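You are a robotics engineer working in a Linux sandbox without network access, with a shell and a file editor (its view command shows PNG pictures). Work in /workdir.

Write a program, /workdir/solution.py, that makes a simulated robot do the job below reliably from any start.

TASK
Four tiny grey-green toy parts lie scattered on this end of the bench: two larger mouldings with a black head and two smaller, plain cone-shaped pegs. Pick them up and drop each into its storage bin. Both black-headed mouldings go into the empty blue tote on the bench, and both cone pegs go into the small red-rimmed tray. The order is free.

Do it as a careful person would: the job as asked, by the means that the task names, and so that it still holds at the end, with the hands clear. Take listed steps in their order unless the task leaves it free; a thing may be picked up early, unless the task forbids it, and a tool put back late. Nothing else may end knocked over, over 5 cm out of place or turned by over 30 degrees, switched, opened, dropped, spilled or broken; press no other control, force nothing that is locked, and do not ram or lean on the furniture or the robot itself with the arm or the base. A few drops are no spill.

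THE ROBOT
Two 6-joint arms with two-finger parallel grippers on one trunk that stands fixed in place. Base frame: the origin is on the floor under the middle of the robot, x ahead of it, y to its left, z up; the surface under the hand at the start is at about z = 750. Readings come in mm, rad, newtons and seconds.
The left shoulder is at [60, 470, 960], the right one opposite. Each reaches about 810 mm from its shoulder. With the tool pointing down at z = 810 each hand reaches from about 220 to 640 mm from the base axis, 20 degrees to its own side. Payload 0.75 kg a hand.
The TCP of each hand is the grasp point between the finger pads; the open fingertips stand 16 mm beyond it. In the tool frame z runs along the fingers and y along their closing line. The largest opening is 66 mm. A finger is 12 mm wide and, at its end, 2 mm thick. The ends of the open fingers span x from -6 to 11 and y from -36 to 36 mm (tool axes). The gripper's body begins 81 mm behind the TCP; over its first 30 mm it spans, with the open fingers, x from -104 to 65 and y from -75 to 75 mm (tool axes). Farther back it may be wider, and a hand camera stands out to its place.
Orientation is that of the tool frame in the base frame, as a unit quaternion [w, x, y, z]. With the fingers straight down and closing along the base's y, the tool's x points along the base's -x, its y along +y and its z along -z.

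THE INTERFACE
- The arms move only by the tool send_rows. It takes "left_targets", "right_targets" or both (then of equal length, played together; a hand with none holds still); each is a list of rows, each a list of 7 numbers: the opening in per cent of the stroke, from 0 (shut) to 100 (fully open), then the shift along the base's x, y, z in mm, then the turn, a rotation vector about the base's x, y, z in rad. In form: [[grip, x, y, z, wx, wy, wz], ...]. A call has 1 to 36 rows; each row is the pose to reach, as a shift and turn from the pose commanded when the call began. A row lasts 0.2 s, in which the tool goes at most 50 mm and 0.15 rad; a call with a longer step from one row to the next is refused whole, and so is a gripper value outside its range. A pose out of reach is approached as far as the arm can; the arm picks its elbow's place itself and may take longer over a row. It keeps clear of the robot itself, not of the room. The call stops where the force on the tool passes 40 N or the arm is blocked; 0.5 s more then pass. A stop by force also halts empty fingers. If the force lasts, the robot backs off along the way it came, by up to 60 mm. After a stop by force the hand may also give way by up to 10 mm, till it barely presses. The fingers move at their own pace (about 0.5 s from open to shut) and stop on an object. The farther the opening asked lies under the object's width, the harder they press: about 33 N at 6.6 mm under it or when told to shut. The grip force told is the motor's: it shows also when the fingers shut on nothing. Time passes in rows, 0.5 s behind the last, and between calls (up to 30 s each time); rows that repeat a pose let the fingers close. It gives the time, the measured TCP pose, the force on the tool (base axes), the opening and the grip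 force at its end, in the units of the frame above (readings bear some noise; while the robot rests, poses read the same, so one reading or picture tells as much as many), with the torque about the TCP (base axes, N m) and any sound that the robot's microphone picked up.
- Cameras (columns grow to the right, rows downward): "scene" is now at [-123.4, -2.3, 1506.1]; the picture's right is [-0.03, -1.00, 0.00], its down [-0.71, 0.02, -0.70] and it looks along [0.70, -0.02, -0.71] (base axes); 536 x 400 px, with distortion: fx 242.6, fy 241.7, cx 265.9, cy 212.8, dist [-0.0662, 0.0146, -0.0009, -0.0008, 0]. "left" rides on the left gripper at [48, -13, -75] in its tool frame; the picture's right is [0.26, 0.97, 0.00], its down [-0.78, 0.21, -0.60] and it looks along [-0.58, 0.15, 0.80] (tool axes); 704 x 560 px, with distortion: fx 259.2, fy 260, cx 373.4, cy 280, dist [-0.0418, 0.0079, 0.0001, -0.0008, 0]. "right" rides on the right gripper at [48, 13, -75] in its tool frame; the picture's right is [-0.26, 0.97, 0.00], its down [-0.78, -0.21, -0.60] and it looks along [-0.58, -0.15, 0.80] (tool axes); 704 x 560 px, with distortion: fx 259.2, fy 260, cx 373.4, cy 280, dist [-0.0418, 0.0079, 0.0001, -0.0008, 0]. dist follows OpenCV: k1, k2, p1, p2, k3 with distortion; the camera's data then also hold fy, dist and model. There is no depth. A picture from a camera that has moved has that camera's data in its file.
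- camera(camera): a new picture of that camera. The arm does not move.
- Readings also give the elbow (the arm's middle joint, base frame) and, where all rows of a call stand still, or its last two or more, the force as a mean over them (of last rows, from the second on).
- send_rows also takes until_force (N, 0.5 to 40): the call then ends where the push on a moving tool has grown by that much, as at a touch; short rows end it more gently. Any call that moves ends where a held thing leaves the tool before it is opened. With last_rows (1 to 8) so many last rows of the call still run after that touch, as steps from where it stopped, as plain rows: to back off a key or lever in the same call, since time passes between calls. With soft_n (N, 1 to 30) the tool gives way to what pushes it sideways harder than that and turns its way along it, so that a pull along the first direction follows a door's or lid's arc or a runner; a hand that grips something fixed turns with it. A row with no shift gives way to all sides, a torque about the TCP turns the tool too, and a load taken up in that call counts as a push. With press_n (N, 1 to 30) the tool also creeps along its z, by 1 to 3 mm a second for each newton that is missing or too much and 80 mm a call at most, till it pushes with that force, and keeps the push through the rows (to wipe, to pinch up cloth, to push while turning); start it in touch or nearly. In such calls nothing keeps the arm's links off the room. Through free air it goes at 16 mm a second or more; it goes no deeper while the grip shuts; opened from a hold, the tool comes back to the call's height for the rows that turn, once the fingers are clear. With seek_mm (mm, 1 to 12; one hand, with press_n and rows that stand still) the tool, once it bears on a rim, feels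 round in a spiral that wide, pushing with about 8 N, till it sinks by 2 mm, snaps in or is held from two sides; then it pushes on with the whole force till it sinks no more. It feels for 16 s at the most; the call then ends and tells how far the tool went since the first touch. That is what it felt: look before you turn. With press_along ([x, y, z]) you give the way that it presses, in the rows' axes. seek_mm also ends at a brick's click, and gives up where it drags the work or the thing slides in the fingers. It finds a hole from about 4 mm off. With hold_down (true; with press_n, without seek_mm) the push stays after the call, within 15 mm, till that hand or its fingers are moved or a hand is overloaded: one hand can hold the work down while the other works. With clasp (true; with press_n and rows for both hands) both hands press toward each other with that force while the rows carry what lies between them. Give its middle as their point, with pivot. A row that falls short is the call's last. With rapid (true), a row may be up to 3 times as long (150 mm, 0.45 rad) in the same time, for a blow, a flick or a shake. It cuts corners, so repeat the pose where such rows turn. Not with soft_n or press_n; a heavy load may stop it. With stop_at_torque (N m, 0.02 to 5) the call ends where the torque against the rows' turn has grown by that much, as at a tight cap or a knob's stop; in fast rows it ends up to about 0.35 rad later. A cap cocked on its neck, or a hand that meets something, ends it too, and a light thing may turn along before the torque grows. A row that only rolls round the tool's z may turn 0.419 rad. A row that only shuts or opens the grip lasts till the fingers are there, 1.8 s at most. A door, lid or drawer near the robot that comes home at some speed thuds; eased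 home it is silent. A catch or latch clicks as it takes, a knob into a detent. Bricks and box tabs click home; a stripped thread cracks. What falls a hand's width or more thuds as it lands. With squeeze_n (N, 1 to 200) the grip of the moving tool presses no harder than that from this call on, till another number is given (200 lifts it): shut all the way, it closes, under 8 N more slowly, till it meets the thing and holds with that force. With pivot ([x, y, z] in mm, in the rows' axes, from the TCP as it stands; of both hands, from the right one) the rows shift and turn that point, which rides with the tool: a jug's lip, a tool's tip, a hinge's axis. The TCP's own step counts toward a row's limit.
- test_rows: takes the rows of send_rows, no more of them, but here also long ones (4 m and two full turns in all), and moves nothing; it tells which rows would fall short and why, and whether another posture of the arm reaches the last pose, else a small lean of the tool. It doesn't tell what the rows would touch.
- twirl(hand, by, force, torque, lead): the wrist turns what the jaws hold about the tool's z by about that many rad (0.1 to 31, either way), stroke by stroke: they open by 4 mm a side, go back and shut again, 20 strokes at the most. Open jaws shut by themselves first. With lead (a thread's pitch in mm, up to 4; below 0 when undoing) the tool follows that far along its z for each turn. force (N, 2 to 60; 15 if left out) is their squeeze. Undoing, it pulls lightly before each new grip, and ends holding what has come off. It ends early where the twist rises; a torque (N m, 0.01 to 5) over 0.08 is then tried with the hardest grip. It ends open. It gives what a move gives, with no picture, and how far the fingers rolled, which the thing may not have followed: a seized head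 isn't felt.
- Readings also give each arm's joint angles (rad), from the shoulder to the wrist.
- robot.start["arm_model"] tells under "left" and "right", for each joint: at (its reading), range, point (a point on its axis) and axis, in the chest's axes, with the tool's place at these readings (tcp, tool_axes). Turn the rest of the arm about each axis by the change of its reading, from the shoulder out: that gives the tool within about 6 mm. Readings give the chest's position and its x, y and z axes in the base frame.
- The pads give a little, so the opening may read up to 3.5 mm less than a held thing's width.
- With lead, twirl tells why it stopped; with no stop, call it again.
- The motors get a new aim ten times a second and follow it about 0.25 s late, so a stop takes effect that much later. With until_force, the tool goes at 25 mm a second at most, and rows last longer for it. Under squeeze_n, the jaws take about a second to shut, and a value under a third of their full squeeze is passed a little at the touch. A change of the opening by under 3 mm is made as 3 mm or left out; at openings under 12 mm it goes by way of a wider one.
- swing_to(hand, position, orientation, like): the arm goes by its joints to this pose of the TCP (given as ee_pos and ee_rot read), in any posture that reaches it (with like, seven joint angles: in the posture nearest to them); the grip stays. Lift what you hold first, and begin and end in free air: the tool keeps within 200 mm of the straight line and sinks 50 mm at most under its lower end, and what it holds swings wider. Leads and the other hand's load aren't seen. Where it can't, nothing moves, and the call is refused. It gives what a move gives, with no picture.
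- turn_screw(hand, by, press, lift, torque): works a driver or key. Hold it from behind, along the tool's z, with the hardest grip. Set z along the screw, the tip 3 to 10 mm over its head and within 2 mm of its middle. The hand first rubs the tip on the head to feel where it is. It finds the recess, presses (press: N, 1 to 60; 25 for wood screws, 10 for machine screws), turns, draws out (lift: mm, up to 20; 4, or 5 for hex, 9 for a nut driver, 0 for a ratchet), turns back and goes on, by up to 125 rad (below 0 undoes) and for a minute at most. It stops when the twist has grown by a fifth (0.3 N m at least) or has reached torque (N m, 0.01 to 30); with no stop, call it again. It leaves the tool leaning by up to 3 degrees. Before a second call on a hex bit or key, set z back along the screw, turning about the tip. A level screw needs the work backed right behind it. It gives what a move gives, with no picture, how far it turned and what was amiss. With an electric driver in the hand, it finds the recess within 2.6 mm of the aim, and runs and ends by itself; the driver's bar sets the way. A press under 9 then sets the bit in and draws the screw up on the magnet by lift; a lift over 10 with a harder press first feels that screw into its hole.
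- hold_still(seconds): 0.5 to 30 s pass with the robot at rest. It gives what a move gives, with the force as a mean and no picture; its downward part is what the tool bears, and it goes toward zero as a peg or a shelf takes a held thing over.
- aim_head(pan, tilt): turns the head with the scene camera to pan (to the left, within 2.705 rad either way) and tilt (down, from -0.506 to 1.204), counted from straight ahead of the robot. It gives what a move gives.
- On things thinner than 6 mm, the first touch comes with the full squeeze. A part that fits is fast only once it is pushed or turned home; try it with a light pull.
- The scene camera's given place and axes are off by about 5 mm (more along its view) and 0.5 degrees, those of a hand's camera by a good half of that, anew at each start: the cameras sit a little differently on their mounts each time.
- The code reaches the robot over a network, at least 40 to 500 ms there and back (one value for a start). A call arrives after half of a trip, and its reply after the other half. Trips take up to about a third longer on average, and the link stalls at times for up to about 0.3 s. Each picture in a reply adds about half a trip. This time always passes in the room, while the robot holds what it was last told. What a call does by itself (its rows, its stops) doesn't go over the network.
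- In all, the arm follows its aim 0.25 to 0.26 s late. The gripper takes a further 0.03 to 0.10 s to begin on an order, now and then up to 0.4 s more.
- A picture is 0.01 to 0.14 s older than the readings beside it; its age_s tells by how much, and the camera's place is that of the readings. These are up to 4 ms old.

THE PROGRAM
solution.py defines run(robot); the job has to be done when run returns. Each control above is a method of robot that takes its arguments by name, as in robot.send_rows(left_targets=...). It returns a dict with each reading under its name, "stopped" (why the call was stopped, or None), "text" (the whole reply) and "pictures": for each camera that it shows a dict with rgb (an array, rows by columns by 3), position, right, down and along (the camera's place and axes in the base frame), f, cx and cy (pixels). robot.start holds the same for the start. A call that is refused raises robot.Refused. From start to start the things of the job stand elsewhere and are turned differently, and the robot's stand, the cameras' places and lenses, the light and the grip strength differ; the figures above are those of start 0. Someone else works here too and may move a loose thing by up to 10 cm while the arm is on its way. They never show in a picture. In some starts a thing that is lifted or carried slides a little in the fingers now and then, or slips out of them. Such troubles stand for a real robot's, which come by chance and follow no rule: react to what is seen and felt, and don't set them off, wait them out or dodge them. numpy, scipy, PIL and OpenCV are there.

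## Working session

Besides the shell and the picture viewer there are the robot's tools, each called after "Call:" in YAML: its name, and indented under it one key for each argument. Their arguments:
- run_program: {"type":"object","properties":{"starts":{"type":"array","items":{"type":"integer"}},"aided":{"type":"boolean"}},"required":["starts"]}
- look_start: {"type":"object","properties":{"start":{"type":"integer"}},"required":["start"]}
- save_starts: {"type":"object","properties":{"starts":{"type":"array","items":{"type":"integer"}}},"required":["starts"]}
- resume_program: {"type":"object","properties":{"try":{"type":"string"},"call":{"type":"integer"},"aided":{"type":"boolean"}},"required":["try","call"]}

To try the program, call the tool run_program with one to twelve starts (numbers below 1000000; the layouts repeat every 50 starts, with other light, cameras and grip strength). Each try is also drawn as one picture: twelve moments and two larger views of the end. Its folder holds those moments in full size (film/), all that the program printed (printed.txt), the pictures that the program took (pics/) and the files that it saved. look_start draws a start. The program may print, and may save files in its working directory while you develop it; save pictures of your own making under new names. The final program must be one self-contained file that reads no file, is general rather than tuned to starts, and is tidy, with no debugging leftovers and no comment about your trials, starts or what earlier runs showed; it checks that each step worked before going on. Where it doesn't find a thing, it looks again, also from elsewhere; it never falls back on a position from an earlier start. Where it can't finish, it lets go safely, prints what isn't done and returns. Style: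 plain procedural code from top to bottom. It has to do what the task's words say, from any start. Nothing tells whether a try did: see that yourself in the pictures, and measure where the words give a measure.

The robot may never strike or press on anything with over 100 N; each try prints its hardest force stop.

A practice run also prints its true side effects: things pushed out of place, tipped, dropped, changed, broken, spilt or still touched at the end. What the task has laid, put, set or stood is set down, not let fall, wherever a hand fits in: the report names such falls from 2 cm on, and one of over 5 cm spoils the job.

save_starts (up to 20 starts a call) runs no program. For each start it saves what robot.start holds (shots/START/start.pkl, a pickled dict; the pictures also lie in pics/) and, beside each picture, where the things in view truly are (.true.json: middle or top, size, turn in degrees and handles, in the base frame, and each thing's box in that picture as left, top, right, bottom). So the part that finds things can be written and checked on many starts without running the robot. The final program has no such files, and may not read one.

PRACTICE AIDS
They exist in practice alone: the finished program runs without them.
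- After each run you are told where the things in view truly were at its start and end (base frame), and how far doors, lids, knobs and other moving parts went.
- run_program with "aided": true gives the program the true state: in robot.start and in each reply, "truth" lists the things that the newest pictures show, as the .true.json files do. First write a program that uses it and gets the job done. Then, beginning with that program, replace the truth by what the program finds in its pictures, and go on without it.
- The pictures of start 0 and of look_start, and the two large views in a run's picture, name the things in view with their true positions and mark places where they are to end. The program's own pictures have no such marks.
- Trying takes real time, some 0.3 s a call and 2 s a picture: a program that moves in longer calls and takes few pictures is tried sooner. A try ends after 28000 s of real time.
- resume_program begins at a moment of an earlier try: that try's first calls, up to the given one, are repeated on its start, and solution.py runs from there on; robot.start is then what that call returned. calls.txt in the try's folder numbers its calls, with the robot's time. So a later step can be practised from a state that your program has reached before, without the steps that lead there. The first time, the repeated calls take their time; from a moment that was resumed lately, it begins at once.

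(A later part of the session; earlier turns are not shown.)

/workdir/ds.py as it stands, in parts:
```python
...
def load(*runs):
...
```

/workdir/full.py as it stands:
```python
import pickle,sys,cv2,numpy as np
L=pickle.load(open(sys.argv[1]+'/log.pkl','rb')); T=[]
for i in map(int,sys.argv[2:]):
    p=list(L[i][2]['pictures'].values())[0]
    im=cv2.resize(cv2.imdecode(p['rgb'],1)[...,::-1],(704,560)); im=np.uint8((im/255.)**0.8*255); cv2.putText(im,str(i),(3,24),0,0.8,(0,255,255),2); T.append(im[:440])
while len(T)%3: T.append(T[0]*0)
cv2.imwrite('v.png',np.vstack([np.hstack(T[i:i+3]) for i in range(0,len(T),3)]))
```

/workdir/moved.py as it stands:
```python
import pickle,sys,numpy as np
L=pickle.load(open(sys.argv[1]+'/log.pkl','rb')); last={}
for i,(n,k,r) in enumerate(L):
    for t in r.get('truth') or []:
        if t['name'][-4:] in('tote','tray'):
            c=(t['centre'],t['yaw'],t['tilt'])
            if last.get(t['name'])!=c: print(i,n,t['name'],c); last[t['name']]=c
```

Call:
run_program:
  starts: [23,0,5]
  aided: true

```text
start 23: the program ran to its end; ended at 548 s after 387 calls; force stops 0; side effects: none; picture: runs/011_start23/film.png
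truly, at the start (base frame, mm): black-headed moulding middle [439.0, -86.0, 757.0], turned -55.0 degrees; empty blue tote middle [576.0, -29.0, 786.0], turned -90.0 degrees; black-headed moulding middle [321.0, -13.0, 757.0], turned 85.0 degrees; cone peg middle [373.0, 230.0, 755.0], turned -90.0 degrees; small red tray middle [551.0, 263.0, 763.0], turned -90.0 degrees; cone peg middle [358.0, 304.0, 755.0], turned -20.0 degrees
truly, at the end (base frame, mm): black-headed moulding middle [809.0, 116.0, 754.0], turned -145.0 degrees; empty blue tote middle [576.0, -29.0, 786.0], turned -90.0 degrees; cone peg middle [509.0, 325.0, 759.0], turned 104.0 degrees; small red tray middle [544.0, 258.0, 763.0], turned -90.0 degrees; cone peg middle [539.0, 268.0, 758.0], turned -2.0 degrees; green start button of the right fume booth middle [508.0, 604.0, 898.0], slid to -0.0 (shut 0.0, open 4.0); fan speed knob of the right fume booth middle [505.0, 598.0, 820.0], turned to 0.0 degrees (shut 0.0, open 120.0)
truly, parts that move: red stop button of the right fume booth slides from 0 (shut) to 4 (open) mm: -0 at the start, -0 to -0 on the way, -0 at the end; green start button of the right fume booth slides from 0 (shut) to 4 (open) mm: -0 at the start, -0 to -0 on the way, -0 at the end; fan speed knob of the right fume booth turns from 0 (shut) to 120 (open) degrees: 0 at the start, 0 to 0 on the way, 0 at the end
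Putting a peg away: it is not in the fingers
Putting a peg away: stopped in row 14 (left hand): the held thing left the tool; the commanded pose is now the measured one
Putting a moulding away: stopped in row 8 (right hand): the held thing left the tool; the commanded pose is now the measured one
Putting a moulding away: neither hand fits in
Putting a moulding away: neither hand fits in
Not done: 1 of 2 mouldings seen in the tote.
Done: 2 of 2 pegs seen in the tray.

start 0: the program ran to its end; ended at 853 s after 520 calls; force stops 0; side effects: none; picture: runs/011_start0/film.png
truly, at the start (base frame, mm): black-headed moulding middle [416.0, 101.0, 757.0], turned -11.0 degrees; empty blue tote middle [526.0, -79.0, 786.0], turned -90.0 degrees; black-headed moulding middle [385.0, -114.0, 757.0], turned -48.0 degrees; cone peg middle [323.0, 180.0, 755.0], turned -90.0 degrees; small red tray middle [501.0, 213.0, 763.0], turned -90.0 degrees; cone peg middle [308.0, 254.0, 755.0], turned -20.0 degrees; red stop button of the right fume booth middle [458.0, 548.0, 985.0], slid to -0.0 (shut 0.0, open 4.0); green start button of the right fume booth middle [458.0, 554.0, 898.0], slid to -0.0 (shut 0.0, open 4.0); fan speed knob of the right fume booth middle [455.0, 548.0, 820.0], turned to 0.0 degrees (shut 0.0, open 120.0)
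truly, at the end (base frame, mm): black-headed moulding middle [416.0, 106.0, 757.0], turned -10.0 degrees; empty blue tote middle [526.0, -79.0, 786.0], turned -90.0 degrees; cone peg middle [495.0, 248.0, 758.0], turned -12.0 degrees; small red tray middle [489.0, 199.0, 763.0], turned -89.0 degrees; cone peg middle [480.0, 189.0, 763.0], turned -14.0 degrees
truly, parts that move: red stop button of the right fume booth slides from 0 (shut) to 4 (open) mm: -0 at the start, -0 to -0 on the way, -0 at the end; green start button of the right fume booth slides from 0 (shut) to 4 (open) mm: -0 at the start, -0 to -0 on the way, -0 at the end; fan speed knob of the right fume booth turns from 0 (shut) to 120 (open) degrees: 0 at the start, 0 to 0 on the way, 0 at the end
Putting a moulding away: the fingers do not get round it
Putting a moulding away: the fingers do not get round it
Traceback (most recent call last):
  File "solution.py", line 928, in run
    _inner(rec)
    ~~~~~~^^^^^
  File "solution.py", line 888, in run
    attempt(job, f"Putting a {part.kind} away", put_away, job, part)
    ~~~~~~~^^^^^^^^^^^^^^^^^^^^^^^^^^^^^^^^^^^^^^^^^^^^^^^^^^^^^^^^^
  File "solution.py", line 868, in attempt
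    step(*arguments)
    ~~~~^^^^^^^^^^^^
  File "solution.py", line 857, in put_away
    pick_up(job, arm, part)
    ~~~~~~~^^^^^^^^^^^^^^^^
  File "solution.py", line 793, in pick_up
    arm.last_grip = lower_onto(job, arm, part)
                    ~~~~~~~~~~^^^^^^^^^^^^^^^^
  File "solution.py", line 773, in lower_onto
    touch_down(arm, part.xy + aim, grip.axes)
    ~~~~~~~~~~^^^^^^^^^^^^^^^^^^^^^^^^^^^^^^^
  File "solution.py", line 746, in touch_down
    send(arm, [[0, 0, 1.5, 0, 0, 0]] * 3)
    ~~~~^^^^^^^^^^^^^^^^^^^^^^^^^^^^^^^^^
  File "solution.py", line 139, in send
    arm.reading = arm.robot.send_rows(**targets(arm, rows), squeeze_n=SQUEEZE_N)
                  ~~~~~~~~~~~~~~~~~~~^^^^^^^^^^^^^^^^^^^^^^^^^^^^^^^^^^^^^^^^^^^
  File "solution.py", line 907, in g
    if len(s.log) > 520: raise RuntimeError('cap')
                         ^^^^^^^^^^^^^^^^^^^^^^^^^
RuntimeError: cap

start 5: the program ran to its end; ended at 402 s after 253 calls; force stops 0; side effects: none; picture: runs/011_start5/film.png
truly, at the start (base frame, mm): black-headed moulding middle [276.0, 25.0, 757.0], turned -35.0 degrees; empty blue tote middle [476.0, -79.0, 786.0], turned -90.0 degrees; black-headed moulding middle [331.0, -30.0, 757.0], turned -10.0 degrees; cone peg middle [273.0, 180.0, 755.0], turned -90.0 degrees; small red tray middle [451.0, 213.0, 763.0], turned -90.0 degrees; cone peg middle [258.0, 254.0, 755.0], turned -20.0 degrees; red stop button of the right fume booth middle [408.0, 548.0, 985.0], slid to -0.0 (shut 0.0, open 4.0); green start button of the right fume booth middle [408.0, 554.0, 898.0], slid to -0.0 (shut 0.0, open 4.0); fan speed knob of the right fume booth middle [405.0, 548.0, 820.0], turned to 0.0 degrees (shut 0.0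, open 120.0)
truly, at the end (base frame, mm): black-headed moulding middle [468.0, -84.0, 759.0], turned 76.0 degrees; empty blue tote middle [463.0, -77.0, 786.0], turned -91.0 degrees; black-headed moulding middle [461.0, -120.0, 760.0], turned 73.0 degrees; cone peg middle [443.0, 252.0, 758.0], turned -11.0 degrees; small red tray middle [442.0, 201.0, 763.0], turned -91.0 degrees; cone peg middle [441.0, 197.0, 758.0], turned -12.0 degrees; green start button of the right fume booth middle [408.0, 554.0, 898.0], slid to -0.0 (shut 0.0, open 4.0); fan speed knob of the right fume booth middle [405.0, 548.0, 820.0], turned to 0.0 degrees (shut 0.0, open 120.0); steel paint mask with 4 windows middle [375.0, 710.0, 759.0], turned -90.0 degrees
truly, parts that move: red stop button of the right fume booth slides from 0 (shut) to 4 (open) mm: -0 at the start, -0 to -0 on the way, -0 at the end; green start button of the right fume booth slides from 0 (shut) to 4 (open) mm: -0 at the start, -0 to -0 on the way, -0 at the end; fan speed knob of the right fume booth turns from 0 (shut) to 120 (open) degrees: 0 at the start, 0 to 0 on the way, 0 at the end
Done: 2 of 2 mouldings seen in the tote.
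Done: 2 of 2 pegs seen in the tray.
```

```bash
cd /workdir; grep -v "blob\|joints\|   step\|   bin" runs/011_start23/trace.txt | cut -c1-170
```

```text
 11 mount left [1.8 0.7 2.5] [-0.1  0.2  0.1 -0.3]
 21 mount right [ 0.9 -3.1  1.2] [-0.  -0.2  0.   0.1]
 21 PART peg [372.8 225.8] 0 lead -0.10 
 21 PART peg [356.7 299.4] 70 lead -0.09 
 21 PART moulding [320.8 -14.2] 85 lead 0.08 
 21 PART moulding [438.6 -89.3] 305 lead 0.08 
 21    arm left grip 0.1 end 0.2
 23 FETCH peg [356.7 299.4] left
 29 grip [357.  299.4 753. ] [-20.   0.   0.] cost 0.0 room 40
 45    touch [ -0.2   0.2 753.6] 4.04
 46 between True -0.2 0.1 z 753.6
 47 shut 0.2
 48 !! Putting a peg away: it is not in the fingers
 48    arm left grip 0.2 end 0.2
 48 FETCH peg [372.8 225.8] left
 55 grip [371.3 225.3 753. ] [-90.   0.   0.] cost 0.0 room 31
 71    touch [  0.6  -0.9 753.6] 3.34
 72 between True 1.0 -0.5 z 753.6
 73 shut 12.8
 74 lifted 12.5
 75 end [542.1 266.2 758. ] [-5.5  0.   0. ] cost 0.2 room 22
 77    [stopped: stopped in row 14 (left hand): the held thing left the tool; the commanded pose is now the measured one]
 78 !! Putting a peg away: stopped in row 14 (left hand): the held thing left the tool; the commanded pose is now the measured one
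 78    arm left grip 0.7 end 17.6
 78    arm right grip 0.3 end 9.6
 82 FETCH moulding [320.8 -14.2] right
 88 grip [321.2 -15.5 753. ] [85.  0.  0.] cost 0.0 room 66
104    touch [  0.2   2.  756.1] 4.93
105 between True 2.0 0.1 z 756.1
106 shut 12.2
107 lifted 12.2
108 end [ 551.4 -104.   778. ] [ 22.4 -16.    0. ] cost 9.5 room 10
117 release [ 549.2 -104.8  777.2] 12.2 4.44
121    arm left grip 4.4 end 17.8
121    arm right grip 2.0 end 12.2
121 FETCH moulding [438.6 -89.3] right
129 grip [442.3 -89.5 753. ] [ -5. -15.   0.] cost 1.9 room 21
145    touch [ -0.3  -0.2 757.4] 4.89
146 between True -0.7 0.5 z 757.4
147 shut 11.0
148 lifted 10.8
149 end [ 600.1 -106.5  770. ] [  4.1 -24.    0. ] cost 12.1 room 11
151    [stopped: stopped in row 8 (right hand): the held thing left the tool; the commanded pose is now the measured one]
152 !! Putting a moulding away: stopped in row 8 (right hand): the held thing left the tool; the commanded pose is now the measured one
176 PART peg [515.1 321.8] 205 lead -0.18 stored
176 PART peg [408.2 277.6] 305 lead -0.10 
176 PART moulding [ 557.3 -103.8] 10 lead 0.16 stored
176    arm left grip 0.1 end 0.2
178 FETCH peg [408.2 277.6] left
184 grip [409.4 278.4 753. ] [30.  0.  0.] cost 0.0 room 41
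201    touch [ -0.5   0.1 752.2] 2.08
202 between True -0.2 -0.3 z 752.2
203 shut 12.8
204 lifted 12.8
205 end [542.6 262.3 758. ] [-5.8  0.   0. ] cost 0.2 room 22
227    touch [ -1.5   0.8 754.9] 5.55
228 release [539.8 263.7 754.7] 12.8 4.18
256 PART peg [536.3 258.1] 265 lead -0.18 stored
256 PART peg [513.9 318.4] 95 lead -0.14 stored
256 PART moulding [ 556.4 -103.9] 10 lead 0.16 stored
298 PART peg [536.5 258.1] 265 lead -0.19 stored
298 PART peg [513. 319.] 95 lead -0.14 stored
298 PART moulding [791.5 109.2] 205 lead 0.01 
298 PART moulding [ 551.5 -106.6] 10 lead 0.15 stored
298 !! Putting a moulding away: neither hand fits in
320 PART peg [535.6 257.9] 265 lead -0.19 stored
320 PART peg [512.7 318. ] 95 lead -0.15 stored
320 PART moulding [ 550.9 -106.5] 15 lead 0.16 stored
363 PART peg [536.5 257. ] 265 lead -0.19 stored
363 PART peg [512.1 317.7] 95 lead -0.15 stored
363 PART moulding [790.8 106.9] 200 lead 0.01 
363 PART moulding [ 551.7 -106.4] 15 lead 0.15 stored
363 !! Putting a moulding away: neither hand fits in
385 PART peg [535.6 257.6] 265 lead -0.18 stored
385 PART peg [512.1 317.4] 95 lead -0.16 stored
385 PART moulding [ 551.1 -106.4] 15 lead 0.15 stored
387 !! Not done: 1 of 2 mouldings seen in the tote.
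387 !! Done: 2 of 2 pegs seen in the tray.
387 cpu 46
```

```bash
cd /workdir && grep -v "blob\|joints\|   step\|   bin" runs/011_start0/trace.txt | cut -c1-170 | head -120; python3 moved.py runs/011_start0; python3 moved.py runs/011_start5
```

```text
 11 mount left [ 2.3 -1.7 -0.4] [-0.1  0.4  0.1 -0.5]
 21 mount right [-0.8 -1.5  1.7] [-0.1 -0.4  0.1  0.4]
 21 PART peg [315.5 263.8] 75 lead -0.09 
 21 PART peg [332.3 189.4] 0 lead -0.09 
 21 PART moulding [ 386.6 -115.3] 310 lead 0.11 
 21 PART moulding [427.3 111.8] 355 lead 0.12 
 21    arm left grip 0.1 end 0.2
 23 FETCH peg [315.5 263.8] left
 29 grip [315.3 263.5 753. ] [-20.   0.   0.] cost 0.0 room 40
 44    touch [ -0.2  -0.8 754.9] 5.65
 45 between True -0.0 1.0 z 754.9
 46 shut 4.6
 47 lifted 4.6
 48 end [505.9 212.3 758. ] [-11.2   0.    0. ] cost 0.2 room 22
 64    touch [  2.8  -0.5 758.5] 4.19
 65 release [508.5 211.9 758.5] 4.6 1.98
 69    arm left grip 0.3 end 0.7
 69 FETCH peg [332.3 189.4] left
 75 grip [334.8 189.7 753. ] [-90.   0.   0.] cost 0.0 room 28
 93    touch [  1.4  -1.4 754.8] 2.83
 94 between True 1.5 -1.7 z 754.8
 95 shut 12.9
 96 lifted 12.9
 97 end [508.5 264.5 758. ] [-10.8   0.    0. ] cost 0.7 room 20
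114    touch [  1.6  -0.5 757.7] 3.91
115 release [509.  264.9 757.8] 12.9 1.43
119    arm left grip 3.9 end 17.2
119 FETCH moulding [427.3 111.8] left
126 grip [430.4 112.9 753. ] [  0. -30.   0.] cost 4.5 room 11
148    touch [ -0.1  -1.7 757.6] 4.39
149 between False -0.1 1.7 z 757.6
157 grip [430.1 117.5 753. ] [  0. -30.   0.] cost 4.6 room 10
175    touch [ -1.    0.5 757.2] 3.89
176 between False -0.9 -0.5 z 757.2
184 grip [429.4 118.  753. ] [  0. -30.   0.] cost 4.7 room 10
203    touch [ -0.3  -0.9 756.8] 5.09
204 between False -0.3 0.9 z 756.8
212 grip [429.2 118.2 753. ] [  0. -30.   0.] cost 4.8 room 10
229    touch [ -0.6  -1.  756.8] 5.04
230 between False -0.5 1.0 z 756.8
231 !! Putting a moulding away: the fingers do not get round it
231    arm left grip 2.9 end 16.3
231    arm right grip 1.5 end 4.8
235 FETCH moulding [ 386.6 -115.3] right
240 grip [ 387.8 -116.5  753. ] [-10. -15.   0.] cost 1.8 room 21
256    touch [  0.3   2.2 757. ] 5.02
257 between True -0.7 -2.7 z 757.0
258 shut 12.0
259 lifted 11.7
260 end [ 503.4 -140.7  770. ] [4.7 0.  0. ] cost 4.3 room 20
268 release [ 503.3 -139.4  772.6] 11.7 4.75
298 PART peg [487.2 203.2] 350 lead -0.18 stored
298 PART peg [498.8 262.3] 260 lead -0.14 stored
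298 PART moulding [414.2 102.4] 355 lead 0.13 
298 PART moulding [ 498.3 -140.2] 345 lead 0.17 stored
298    arm left grip 4.9 end 16.7
300 FETCH moulding [414.2 102.4] left
307 grip [427.4 120.2 753. ] [ 10. -36.   0.] cost 5.8 room 10
327    touch [  0.3  -0.2 756.1] 3.17
328 between False 0.2 0.2 z 756.1
336 grip [427.4 119.2 753. ] [  0. -36.   0.] cost 6.9 room 8
353    touch [  0.3  -1.5 756. ] 4.52
354 between False 0.2 1.5 z 756.0
362 grip [427.  120.1 753. ] [ 10. -36.   0.] cost 5.3 room 10
382    touch [  1.3  -1.4 756.1] 4.65
383 between False 0.9 1.6 z 756.1
391 grip [427.  119.6 753. ] [  5. -36.  -0.] cost 5.8 room 9
398 !! Putting a moulding away: the fingers do not get round it
425 PART peg [486.2 202.3] 340 lead -0.18 stored
425 PART peg [498.2 261.4] 260 lead -0.15 stored
425 PART moulding [413.2 101. ] 350 lead 0.12 
425 PART moulding [ 497.2 -140.9] 345 lead 0.17 stored
425    arm left grip 4.9 end 16.8
427 FETCH moulding [413.2 101. ] left
434 grip [426.4 120.  753. ] [ 10. -36.   0.] cost 6.2 room 9
443 grip [426.4 118.8 753. ] [ -5. -36.   0.] cost 8.0 room 7
463    touch [  0.7   0.1 755.9] 3.73
464 between False 0.6 -0.2 z 755.9
472 grip [426.4 120.5 753. ] [  5. -36.  -0.] cost 5.9 room 9
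493    touch [  1.3  -1.5 755.8] 3.73
494 between False 1.0 1.6 z 755.8
502 grip [426.4 119.6 753. ] [ -5. -36.   0.] cost 8.2 room 7
520 Traceback (most recent call last):
  File "solution.py", line 928, in run
    _inner(rec)
    ~~~~~~^^^^^
  File "solution.py", line 888, in run
    attempt(job, f"Putting a {part.kind} away", put_away, job, part)
    ~~~~~~~^^^^^^^^^^^^^^^^^^^^^^^^^^^^^^^^^^^^^^^^^^^^^^^^^^^^^^^^^
  File "solution.py", line 868, in attempt
    ~~~~^^^^^^^^^^^^
  File "solution.py", line 857, in put_away
    pick_up(job, arm, part)
    ~~~~~~~^^^^^^^^^^^^^^^^
  File "solution.py", line 793, in pick_up
    arm.last_grip = lower_onto(job, arm, part)
                    ~~~~~~~~~~^^^^^^^^^^^^^^^^
  File "solution.py", line 773, in lower_onto
    touch_down(arm, part.xy + aim, grip.axes)
    ~~~~~~~~~~^^^^^^^^^^^^^^^^^^^^^^^^^^^^^^^
  File "solution.py", line 746, in touch_down
    send(arm, [[0, 0, 1.5, 0, 0, 0]] * 3)
    ~~~~^^^^^^^^^^^^^^^^^^^^^^^^^^^^^^^^^
  File "solution.py", line 139, in send
    arm.reading = arm.robot.send_rows(**targets(arm, rows), squeeze_n=SQUEEZE_N)
                  ~~~~~~~~~~~~~~~~~~~^^^^^^^^^^^^^^^^^^^^^^^^^^^^^^^^^^^^^^^^^^^
  File "solution.py", line 907, in g
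    if len(s.log) > 520: raise RuntimeError('cap')
                         ^^^^^^^^^^^^^^^^^^^^^^^^^
RuntimeError: cap

520 cpu 42
0 start empty blue tote ([526.0, -79.0, 786.0], -90.0, 1)
0 start small red tray ([501.0, 213.0, 763.0], -90.0, 2)
58 send_rows small red tray ([501.0, 212.0, 763.0], -90.0, 2)
59 send_rows small red tray ([502.0, 212.0, 763.0], -90.0, 2)
60 send_rows small red tray ([503.0, 211.0, 763.0], -90.0, 2)
61 send_rows small red tray ([504.0, 211.0, 763.0], -90.0, 2)
65 send_rows small red tray ([503.0, 211.0, 763.0], -90.0, 2)
66 send_rows small red tray ([499.0, 201.0, 763.0], -90.0, 2)
67 send_rows small red tray ([496.0, 203.0, 763.0], -90.0, 2)
114 send_rows small red tray ([495.0, 203.0, 763.0], -90.0, 2)
115 send_rows small red tray ([494.0, 204.0, 763.0], -90.0, 2)
116 send_rows small red tray ([492.0, 197.0, 763.0], -90.0, 2)
117 send_rows small red tray ([489.0, 199.0, 763.0], -89.0, 2)
0 start empty blue tote ([476.0, -79.0, 786.0], -90.0, 1)
0 start small red tray ([451.0, 213.0, 763.0], -90.0, 2)
60 send_rows small red tray ([450.0, 213.0, 763.0], -90.0, 2)
64 send_rows small red tray ([450.0, 212.0, 763.0], -90.0, 2)
65 send_rows small red tray ([450.0, 213.0, 763.0], -90.0, 2)
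66 send_rows small red tray ([449.0, 213.0, 763.0], -90.0, 2)
67 send_rows small red tray ([447.0, 206.0, 763.0], -90.0, 2)
68 send_rows small red tray ([444.0, 208.0, 763.0], -92.0, 2)
111 send_rows small red tray ([445.0, 207.0, 763.0], -92.0, 2)
113 send_rows small red tray ([446.0, 207.0, 763.0], -92.0, 2)
115 send_rows small red tray ([446.0, 206.0, 763.0], -92.0, 2)
118 send_rows small red tray ([444.0, 199.0, 763.0], -91.0, 2)
119 send_rows small red tray ([442.0, 201.0, 763.0], -91.0, 2)
169 send_rows empty blue tote ([477.0, -77.0, 786.0], -90.0, 1)
174 send_rows empty blue tote ([470.0, -78.0, 786.0], -90.0, 1)
175 send_rows empty blue tote ([468.0, -79.0, 786.0], -90.0, 1)
221 send_rows empty blue tote ([469.0, -78.0, 786.0], -90.0, 1)
222 send_rows empty blue tote ([470.0, -77.0, 786.0], -90.0, 1)
226 send_rows empty blue tote ([464.0, -77.0, 786.0], -91.0, 1)
227 send_rows empty blue tote ([463.0, -77.0, 786.0], -91.0, 1)
```

```bash
cd /workdir && cat > tr.py <<'EOF'
import pickle,sys,numpy as np
np.set_printoptions(precision=1,suppress=True,linewidth=200)
L=pickle.load(open(sys.argv[1]+'/log.pkl','rb')); a,b=int(sys.argv[2]),int(sys.argv[3]); name=sys.argv[4]
for i in range(a,b+1):
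    n,k,r=L[i]
    if n=='test_rows': continue
    rows=k.get(name+'_targets')
    ps=[(t['name'][0],t['centre'],t['yaw'],t['tilt']) for t in r.get('truth',[]) if 'peg' in t['name'] or 'mould' in t['name']]
    print(i,n[:4],r.get('clock'),len(rows) if rows else '',np.array(rows[-1]) if rows else '',r.get(name+'_ee_pos'),'w',r.get(name+'_grip_width'),r.get(name+'_finger_force'),'F',r.get(name+'_contact_force'),r.get('stopped') and 'STOP',r.get('sound',''),ps)
EOF
python3 tr.py runs/011_start23 44 49 left; echo; python3 tr.py runs/011_start23 72 78 left; echo;  python3 tr.py runs/011_start23 146 156 right; python3 full.py runs/011_start23 46 72 146
```

```text
44 send 63.2 3 [42.4  0.   0.   1.5  0.   0.   0. ] [361.1, 303.2, 769.1] w 27.0 0.3 F [-11.7, 7.1, 7.3] None  [('b', [439.0, -86.0, 757.0], -55.0, 0), ('c', [358.0, 304.0, 755.0], -20.0, 82)]
45 send 64.4 3 [42.4  0.   0.   1.5  0.   0.   0. ] [361.5, 303.0, 768.9] w 27.0 0.1 F [-8.9, 5.9, 3.4] None  [('b', [439.0, -86.0, 757.0], -55.0, 0), ('c', [358.0, 304.0, 755.0], -20.0, 82)]
46 came None   None w None None F None None  [('b', [439.0, -86.0, 757.0], -55.0, 0), ('c', [358.0, 304.0, 755.0], -20.0, 82)]
47 send 67.0 3 [0. 0. 0. 0. 0. 0. 0.] [362.2, 303.0, 769.3] w 0.2 0.0 F [-5.1, 5.1, 1.2] None  [('b', [439.0, -86.0, 757.0], -55.0, 0), ('c', [410.0, 285.0, 755.0], 34.0, 82)]
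48 send 68.8 3 [42.4  0.   0.   0.   0.   0.   0. ] [362.5, 303.1, 769.3] w 28.2 0.0 F [3.0, -1.3, 1.1] None  [('b', [439.0, -86.0, 757.0], -55.0, 0), ('c', [410.0, 285.0, 755.0], 34.0, 82)]

72 came None   None w None None F None None  [('b', [439.0, -86.0, 757.0], -55.0, 0), ('c', [373.0, 230.0, 755.0], -90.0, 82), ('c', [410.0, 285.0, 755.0], 34.0, 82)]
73 send 98.5 3 [0. 0. 0. 0. 0. 0. 0.] [373.9, 225.4, 769.0] w 12.8 8.2 F [2.9, -3.4, 6.8] None  [('b', [439.0, -86.0, 757.0], -55.0, 0), ('c', [373.0, 230.0, 755.0], -90.0, 82), ('c', [410.0, 285.0, 755.0], 34.0, 82)]
74 send 101.1 10 [ 0.  -0.4 -1.2 45.   0.  -0.  -0. ] [368.0, 230.5, 799.6] w 12.5 7.0 F [-2.3, 2.5, -8.9] None  [('b', [439.0, -86.0, 757.0], -55.0, 0), ('c', [366.0, 235.0, 786.0], -90.0, 80), ('c', [410.0, 285.0, 755.0], 34.0, 82)]
76 send 103.2 5 [ 0.  -0.3 -0.8 27.3 -0.   0.  -0. ] [369.0, 229.6, 826.4] w 12.5 7.0 F [-1.3, 3.1, -9.1] None  [('b', [439.0, -86.0, 757.0], -55.0, 0), ('c', [367.0, 233.0, 813.0], -90.0, 80), ('c', [410.0, 285.0, 755.0], 34.0, 82)]
77 send 107.1 17 [  0.  178.9  41.2   8.4  -0.   -0.1   1.5] [531.9, 261.2, 844.2] w 0.0 15.4 F [12.6, -5.4, 1.7] STOP  [('b', [439.0, -86.0, 757.0], -55.0, 0), ('c', [515.0, 331.0, 760.0], 103.0, 79), ('c', [410.0, 285.0, 755.0], 34.0, 82)]
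78 send 108.9 3 [42.4  0.   0.   0.   0.   0.   0. ] [532.1, 261.6, 844.2] w 28.0 0.1 F [1.6, -0.2, 1.4] None  [('b', [439.0, -86.0, 757.0], -55.0, 0), ('c', [515.0, 331.0, 760.0], 103.0, 79), ('c', [410.0, 285.0, 755.0], 34.0, 82)]

146 came None   None w None None F None None  [('b', [439.0, -86.0, 757.0], -55.0, 0), ('c', [515.0, 331.0, 760.0], 103.0, 79), ('c', [410.0, 285.0, 755.0], 34.0, 82)]
147 send 195.8 3 [0. 0. 0. 0. 0. 0. 0.] [438.4, -84.5, 771.1] w 11.0 12.3 F [-4.4, -5.6, 3.4] None  [('b', [449.0, -87.0, 757.0], -13.0, 0), ('c', [515.0, 331.0, 760.0], 103.0, 79), ('c', [410.0, 285.0, 755.0], 34.0, 82)]
148 send 198.4 10 [ 0.   0.6 -1.2 45.  -0.  -0.   0. ] [432.6, -91.2, 793.2] w 10.8 12.2 F [-1.0, -1.9, -8.6] None  [('b', [443.0, -95.0, 779.0], -14.0, 2), ('c', [515.0, 331.0, 760.0], 103.0, 79), ('c', [410.0, 285.0, 755.0], 34.0, 82)]
150 send 201.3 9 [ 0.   1.2 -2.2 79.7  0.  -0.   0. ] [436.1, -89.5, 872.6] w 10.8 12.1 F [-3.0, -2.0, -9.4] None  [('b', [447.0, -93.0, 858.0], -14.0, 2), ('c', [515.0, 331.0, 760.0], 103.0, 79), ('c', [410.0, 285.0, 755.0], 34.0, 82)]
151 send 203.7 9 [  0.  158.8  -1.9  -0.    0.   -0.2   0.2] [595.5, -88.1, 887.2] w 0.0 0.1 F [19.4, 15.6, 3.8] STOP  [('b', [809.0, 116.0, 754.0], -145.0, 0), ('c', [515.0, 331.0, 760.0], 103.0, 79), ('c', [410.0, 285.0, 755.0], 34.0, 82)]
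152 send 205.1 3 [42.4  0.   0.   0.   0.   0.   0. ] [596.0, -88.6, 887.1] w 28.0 0.0 F [17.3, 13.8, 2.1] None  [('b', [809.0, 116.0, 754.0], -145.0, 0), ('c', [515.0, 331.0, 760.0], 103.0, 79), ('c', [410.0, 285.0, 755.0], 34.0, 82)]
153 send 206.3 3 [42.4  0.  -0.4 17.  -0.   0.  -0. ] [594.8, -89.4, 903.2] w 28.0 0.0 F [-17.4, -14.6, -5.6] None  [('b', [809.0, 116.0, 754.0], -145.0, 0), ('c', [515.0, 331.0, 760.0], 103.0, 79), ('c', [410.0, 285.0, 755.0], 34.0, 82)]
154 send 210.7 19 [ 100.  -297.9 -260.5   65.5   -0.1    0.4   -0. ] [300.8, -346.7, 986.0] w 66.0 0.0 F [11.0, 6.6, 0.7] None  [('b', [809.0, 116.0, 754.0], -145.0, 0), ('c', [515.0, 331.0, 760.0], 103.0, 79), ('c', [410.0, 285.0, 755.0], 34.0, 82)]
155 send 211.9 3 [100.  -16.2  15.2 -10.7   0.    0.   -0. ] [284.2, -332.7, 975.6] w 66.0 0.0 F [12.6, 5.5, 2.8] None  [('b', [809.0, 116.0, 754.0], -145.0, 0), ('c', [515.0, 331.0, 760.0], 103.0, 79), ('c', [410.0, 285.0, 755.0], 34.0, 82)]
156 came None   None w None None F None None  [('b', [809.0, 116.0, 754.0], -145.0, 0), ('c', [515.0, 331.0, 760.0], 103.0, 79), ('c', [410.0, 285.0, 755.0], 34.0, 82)]
```

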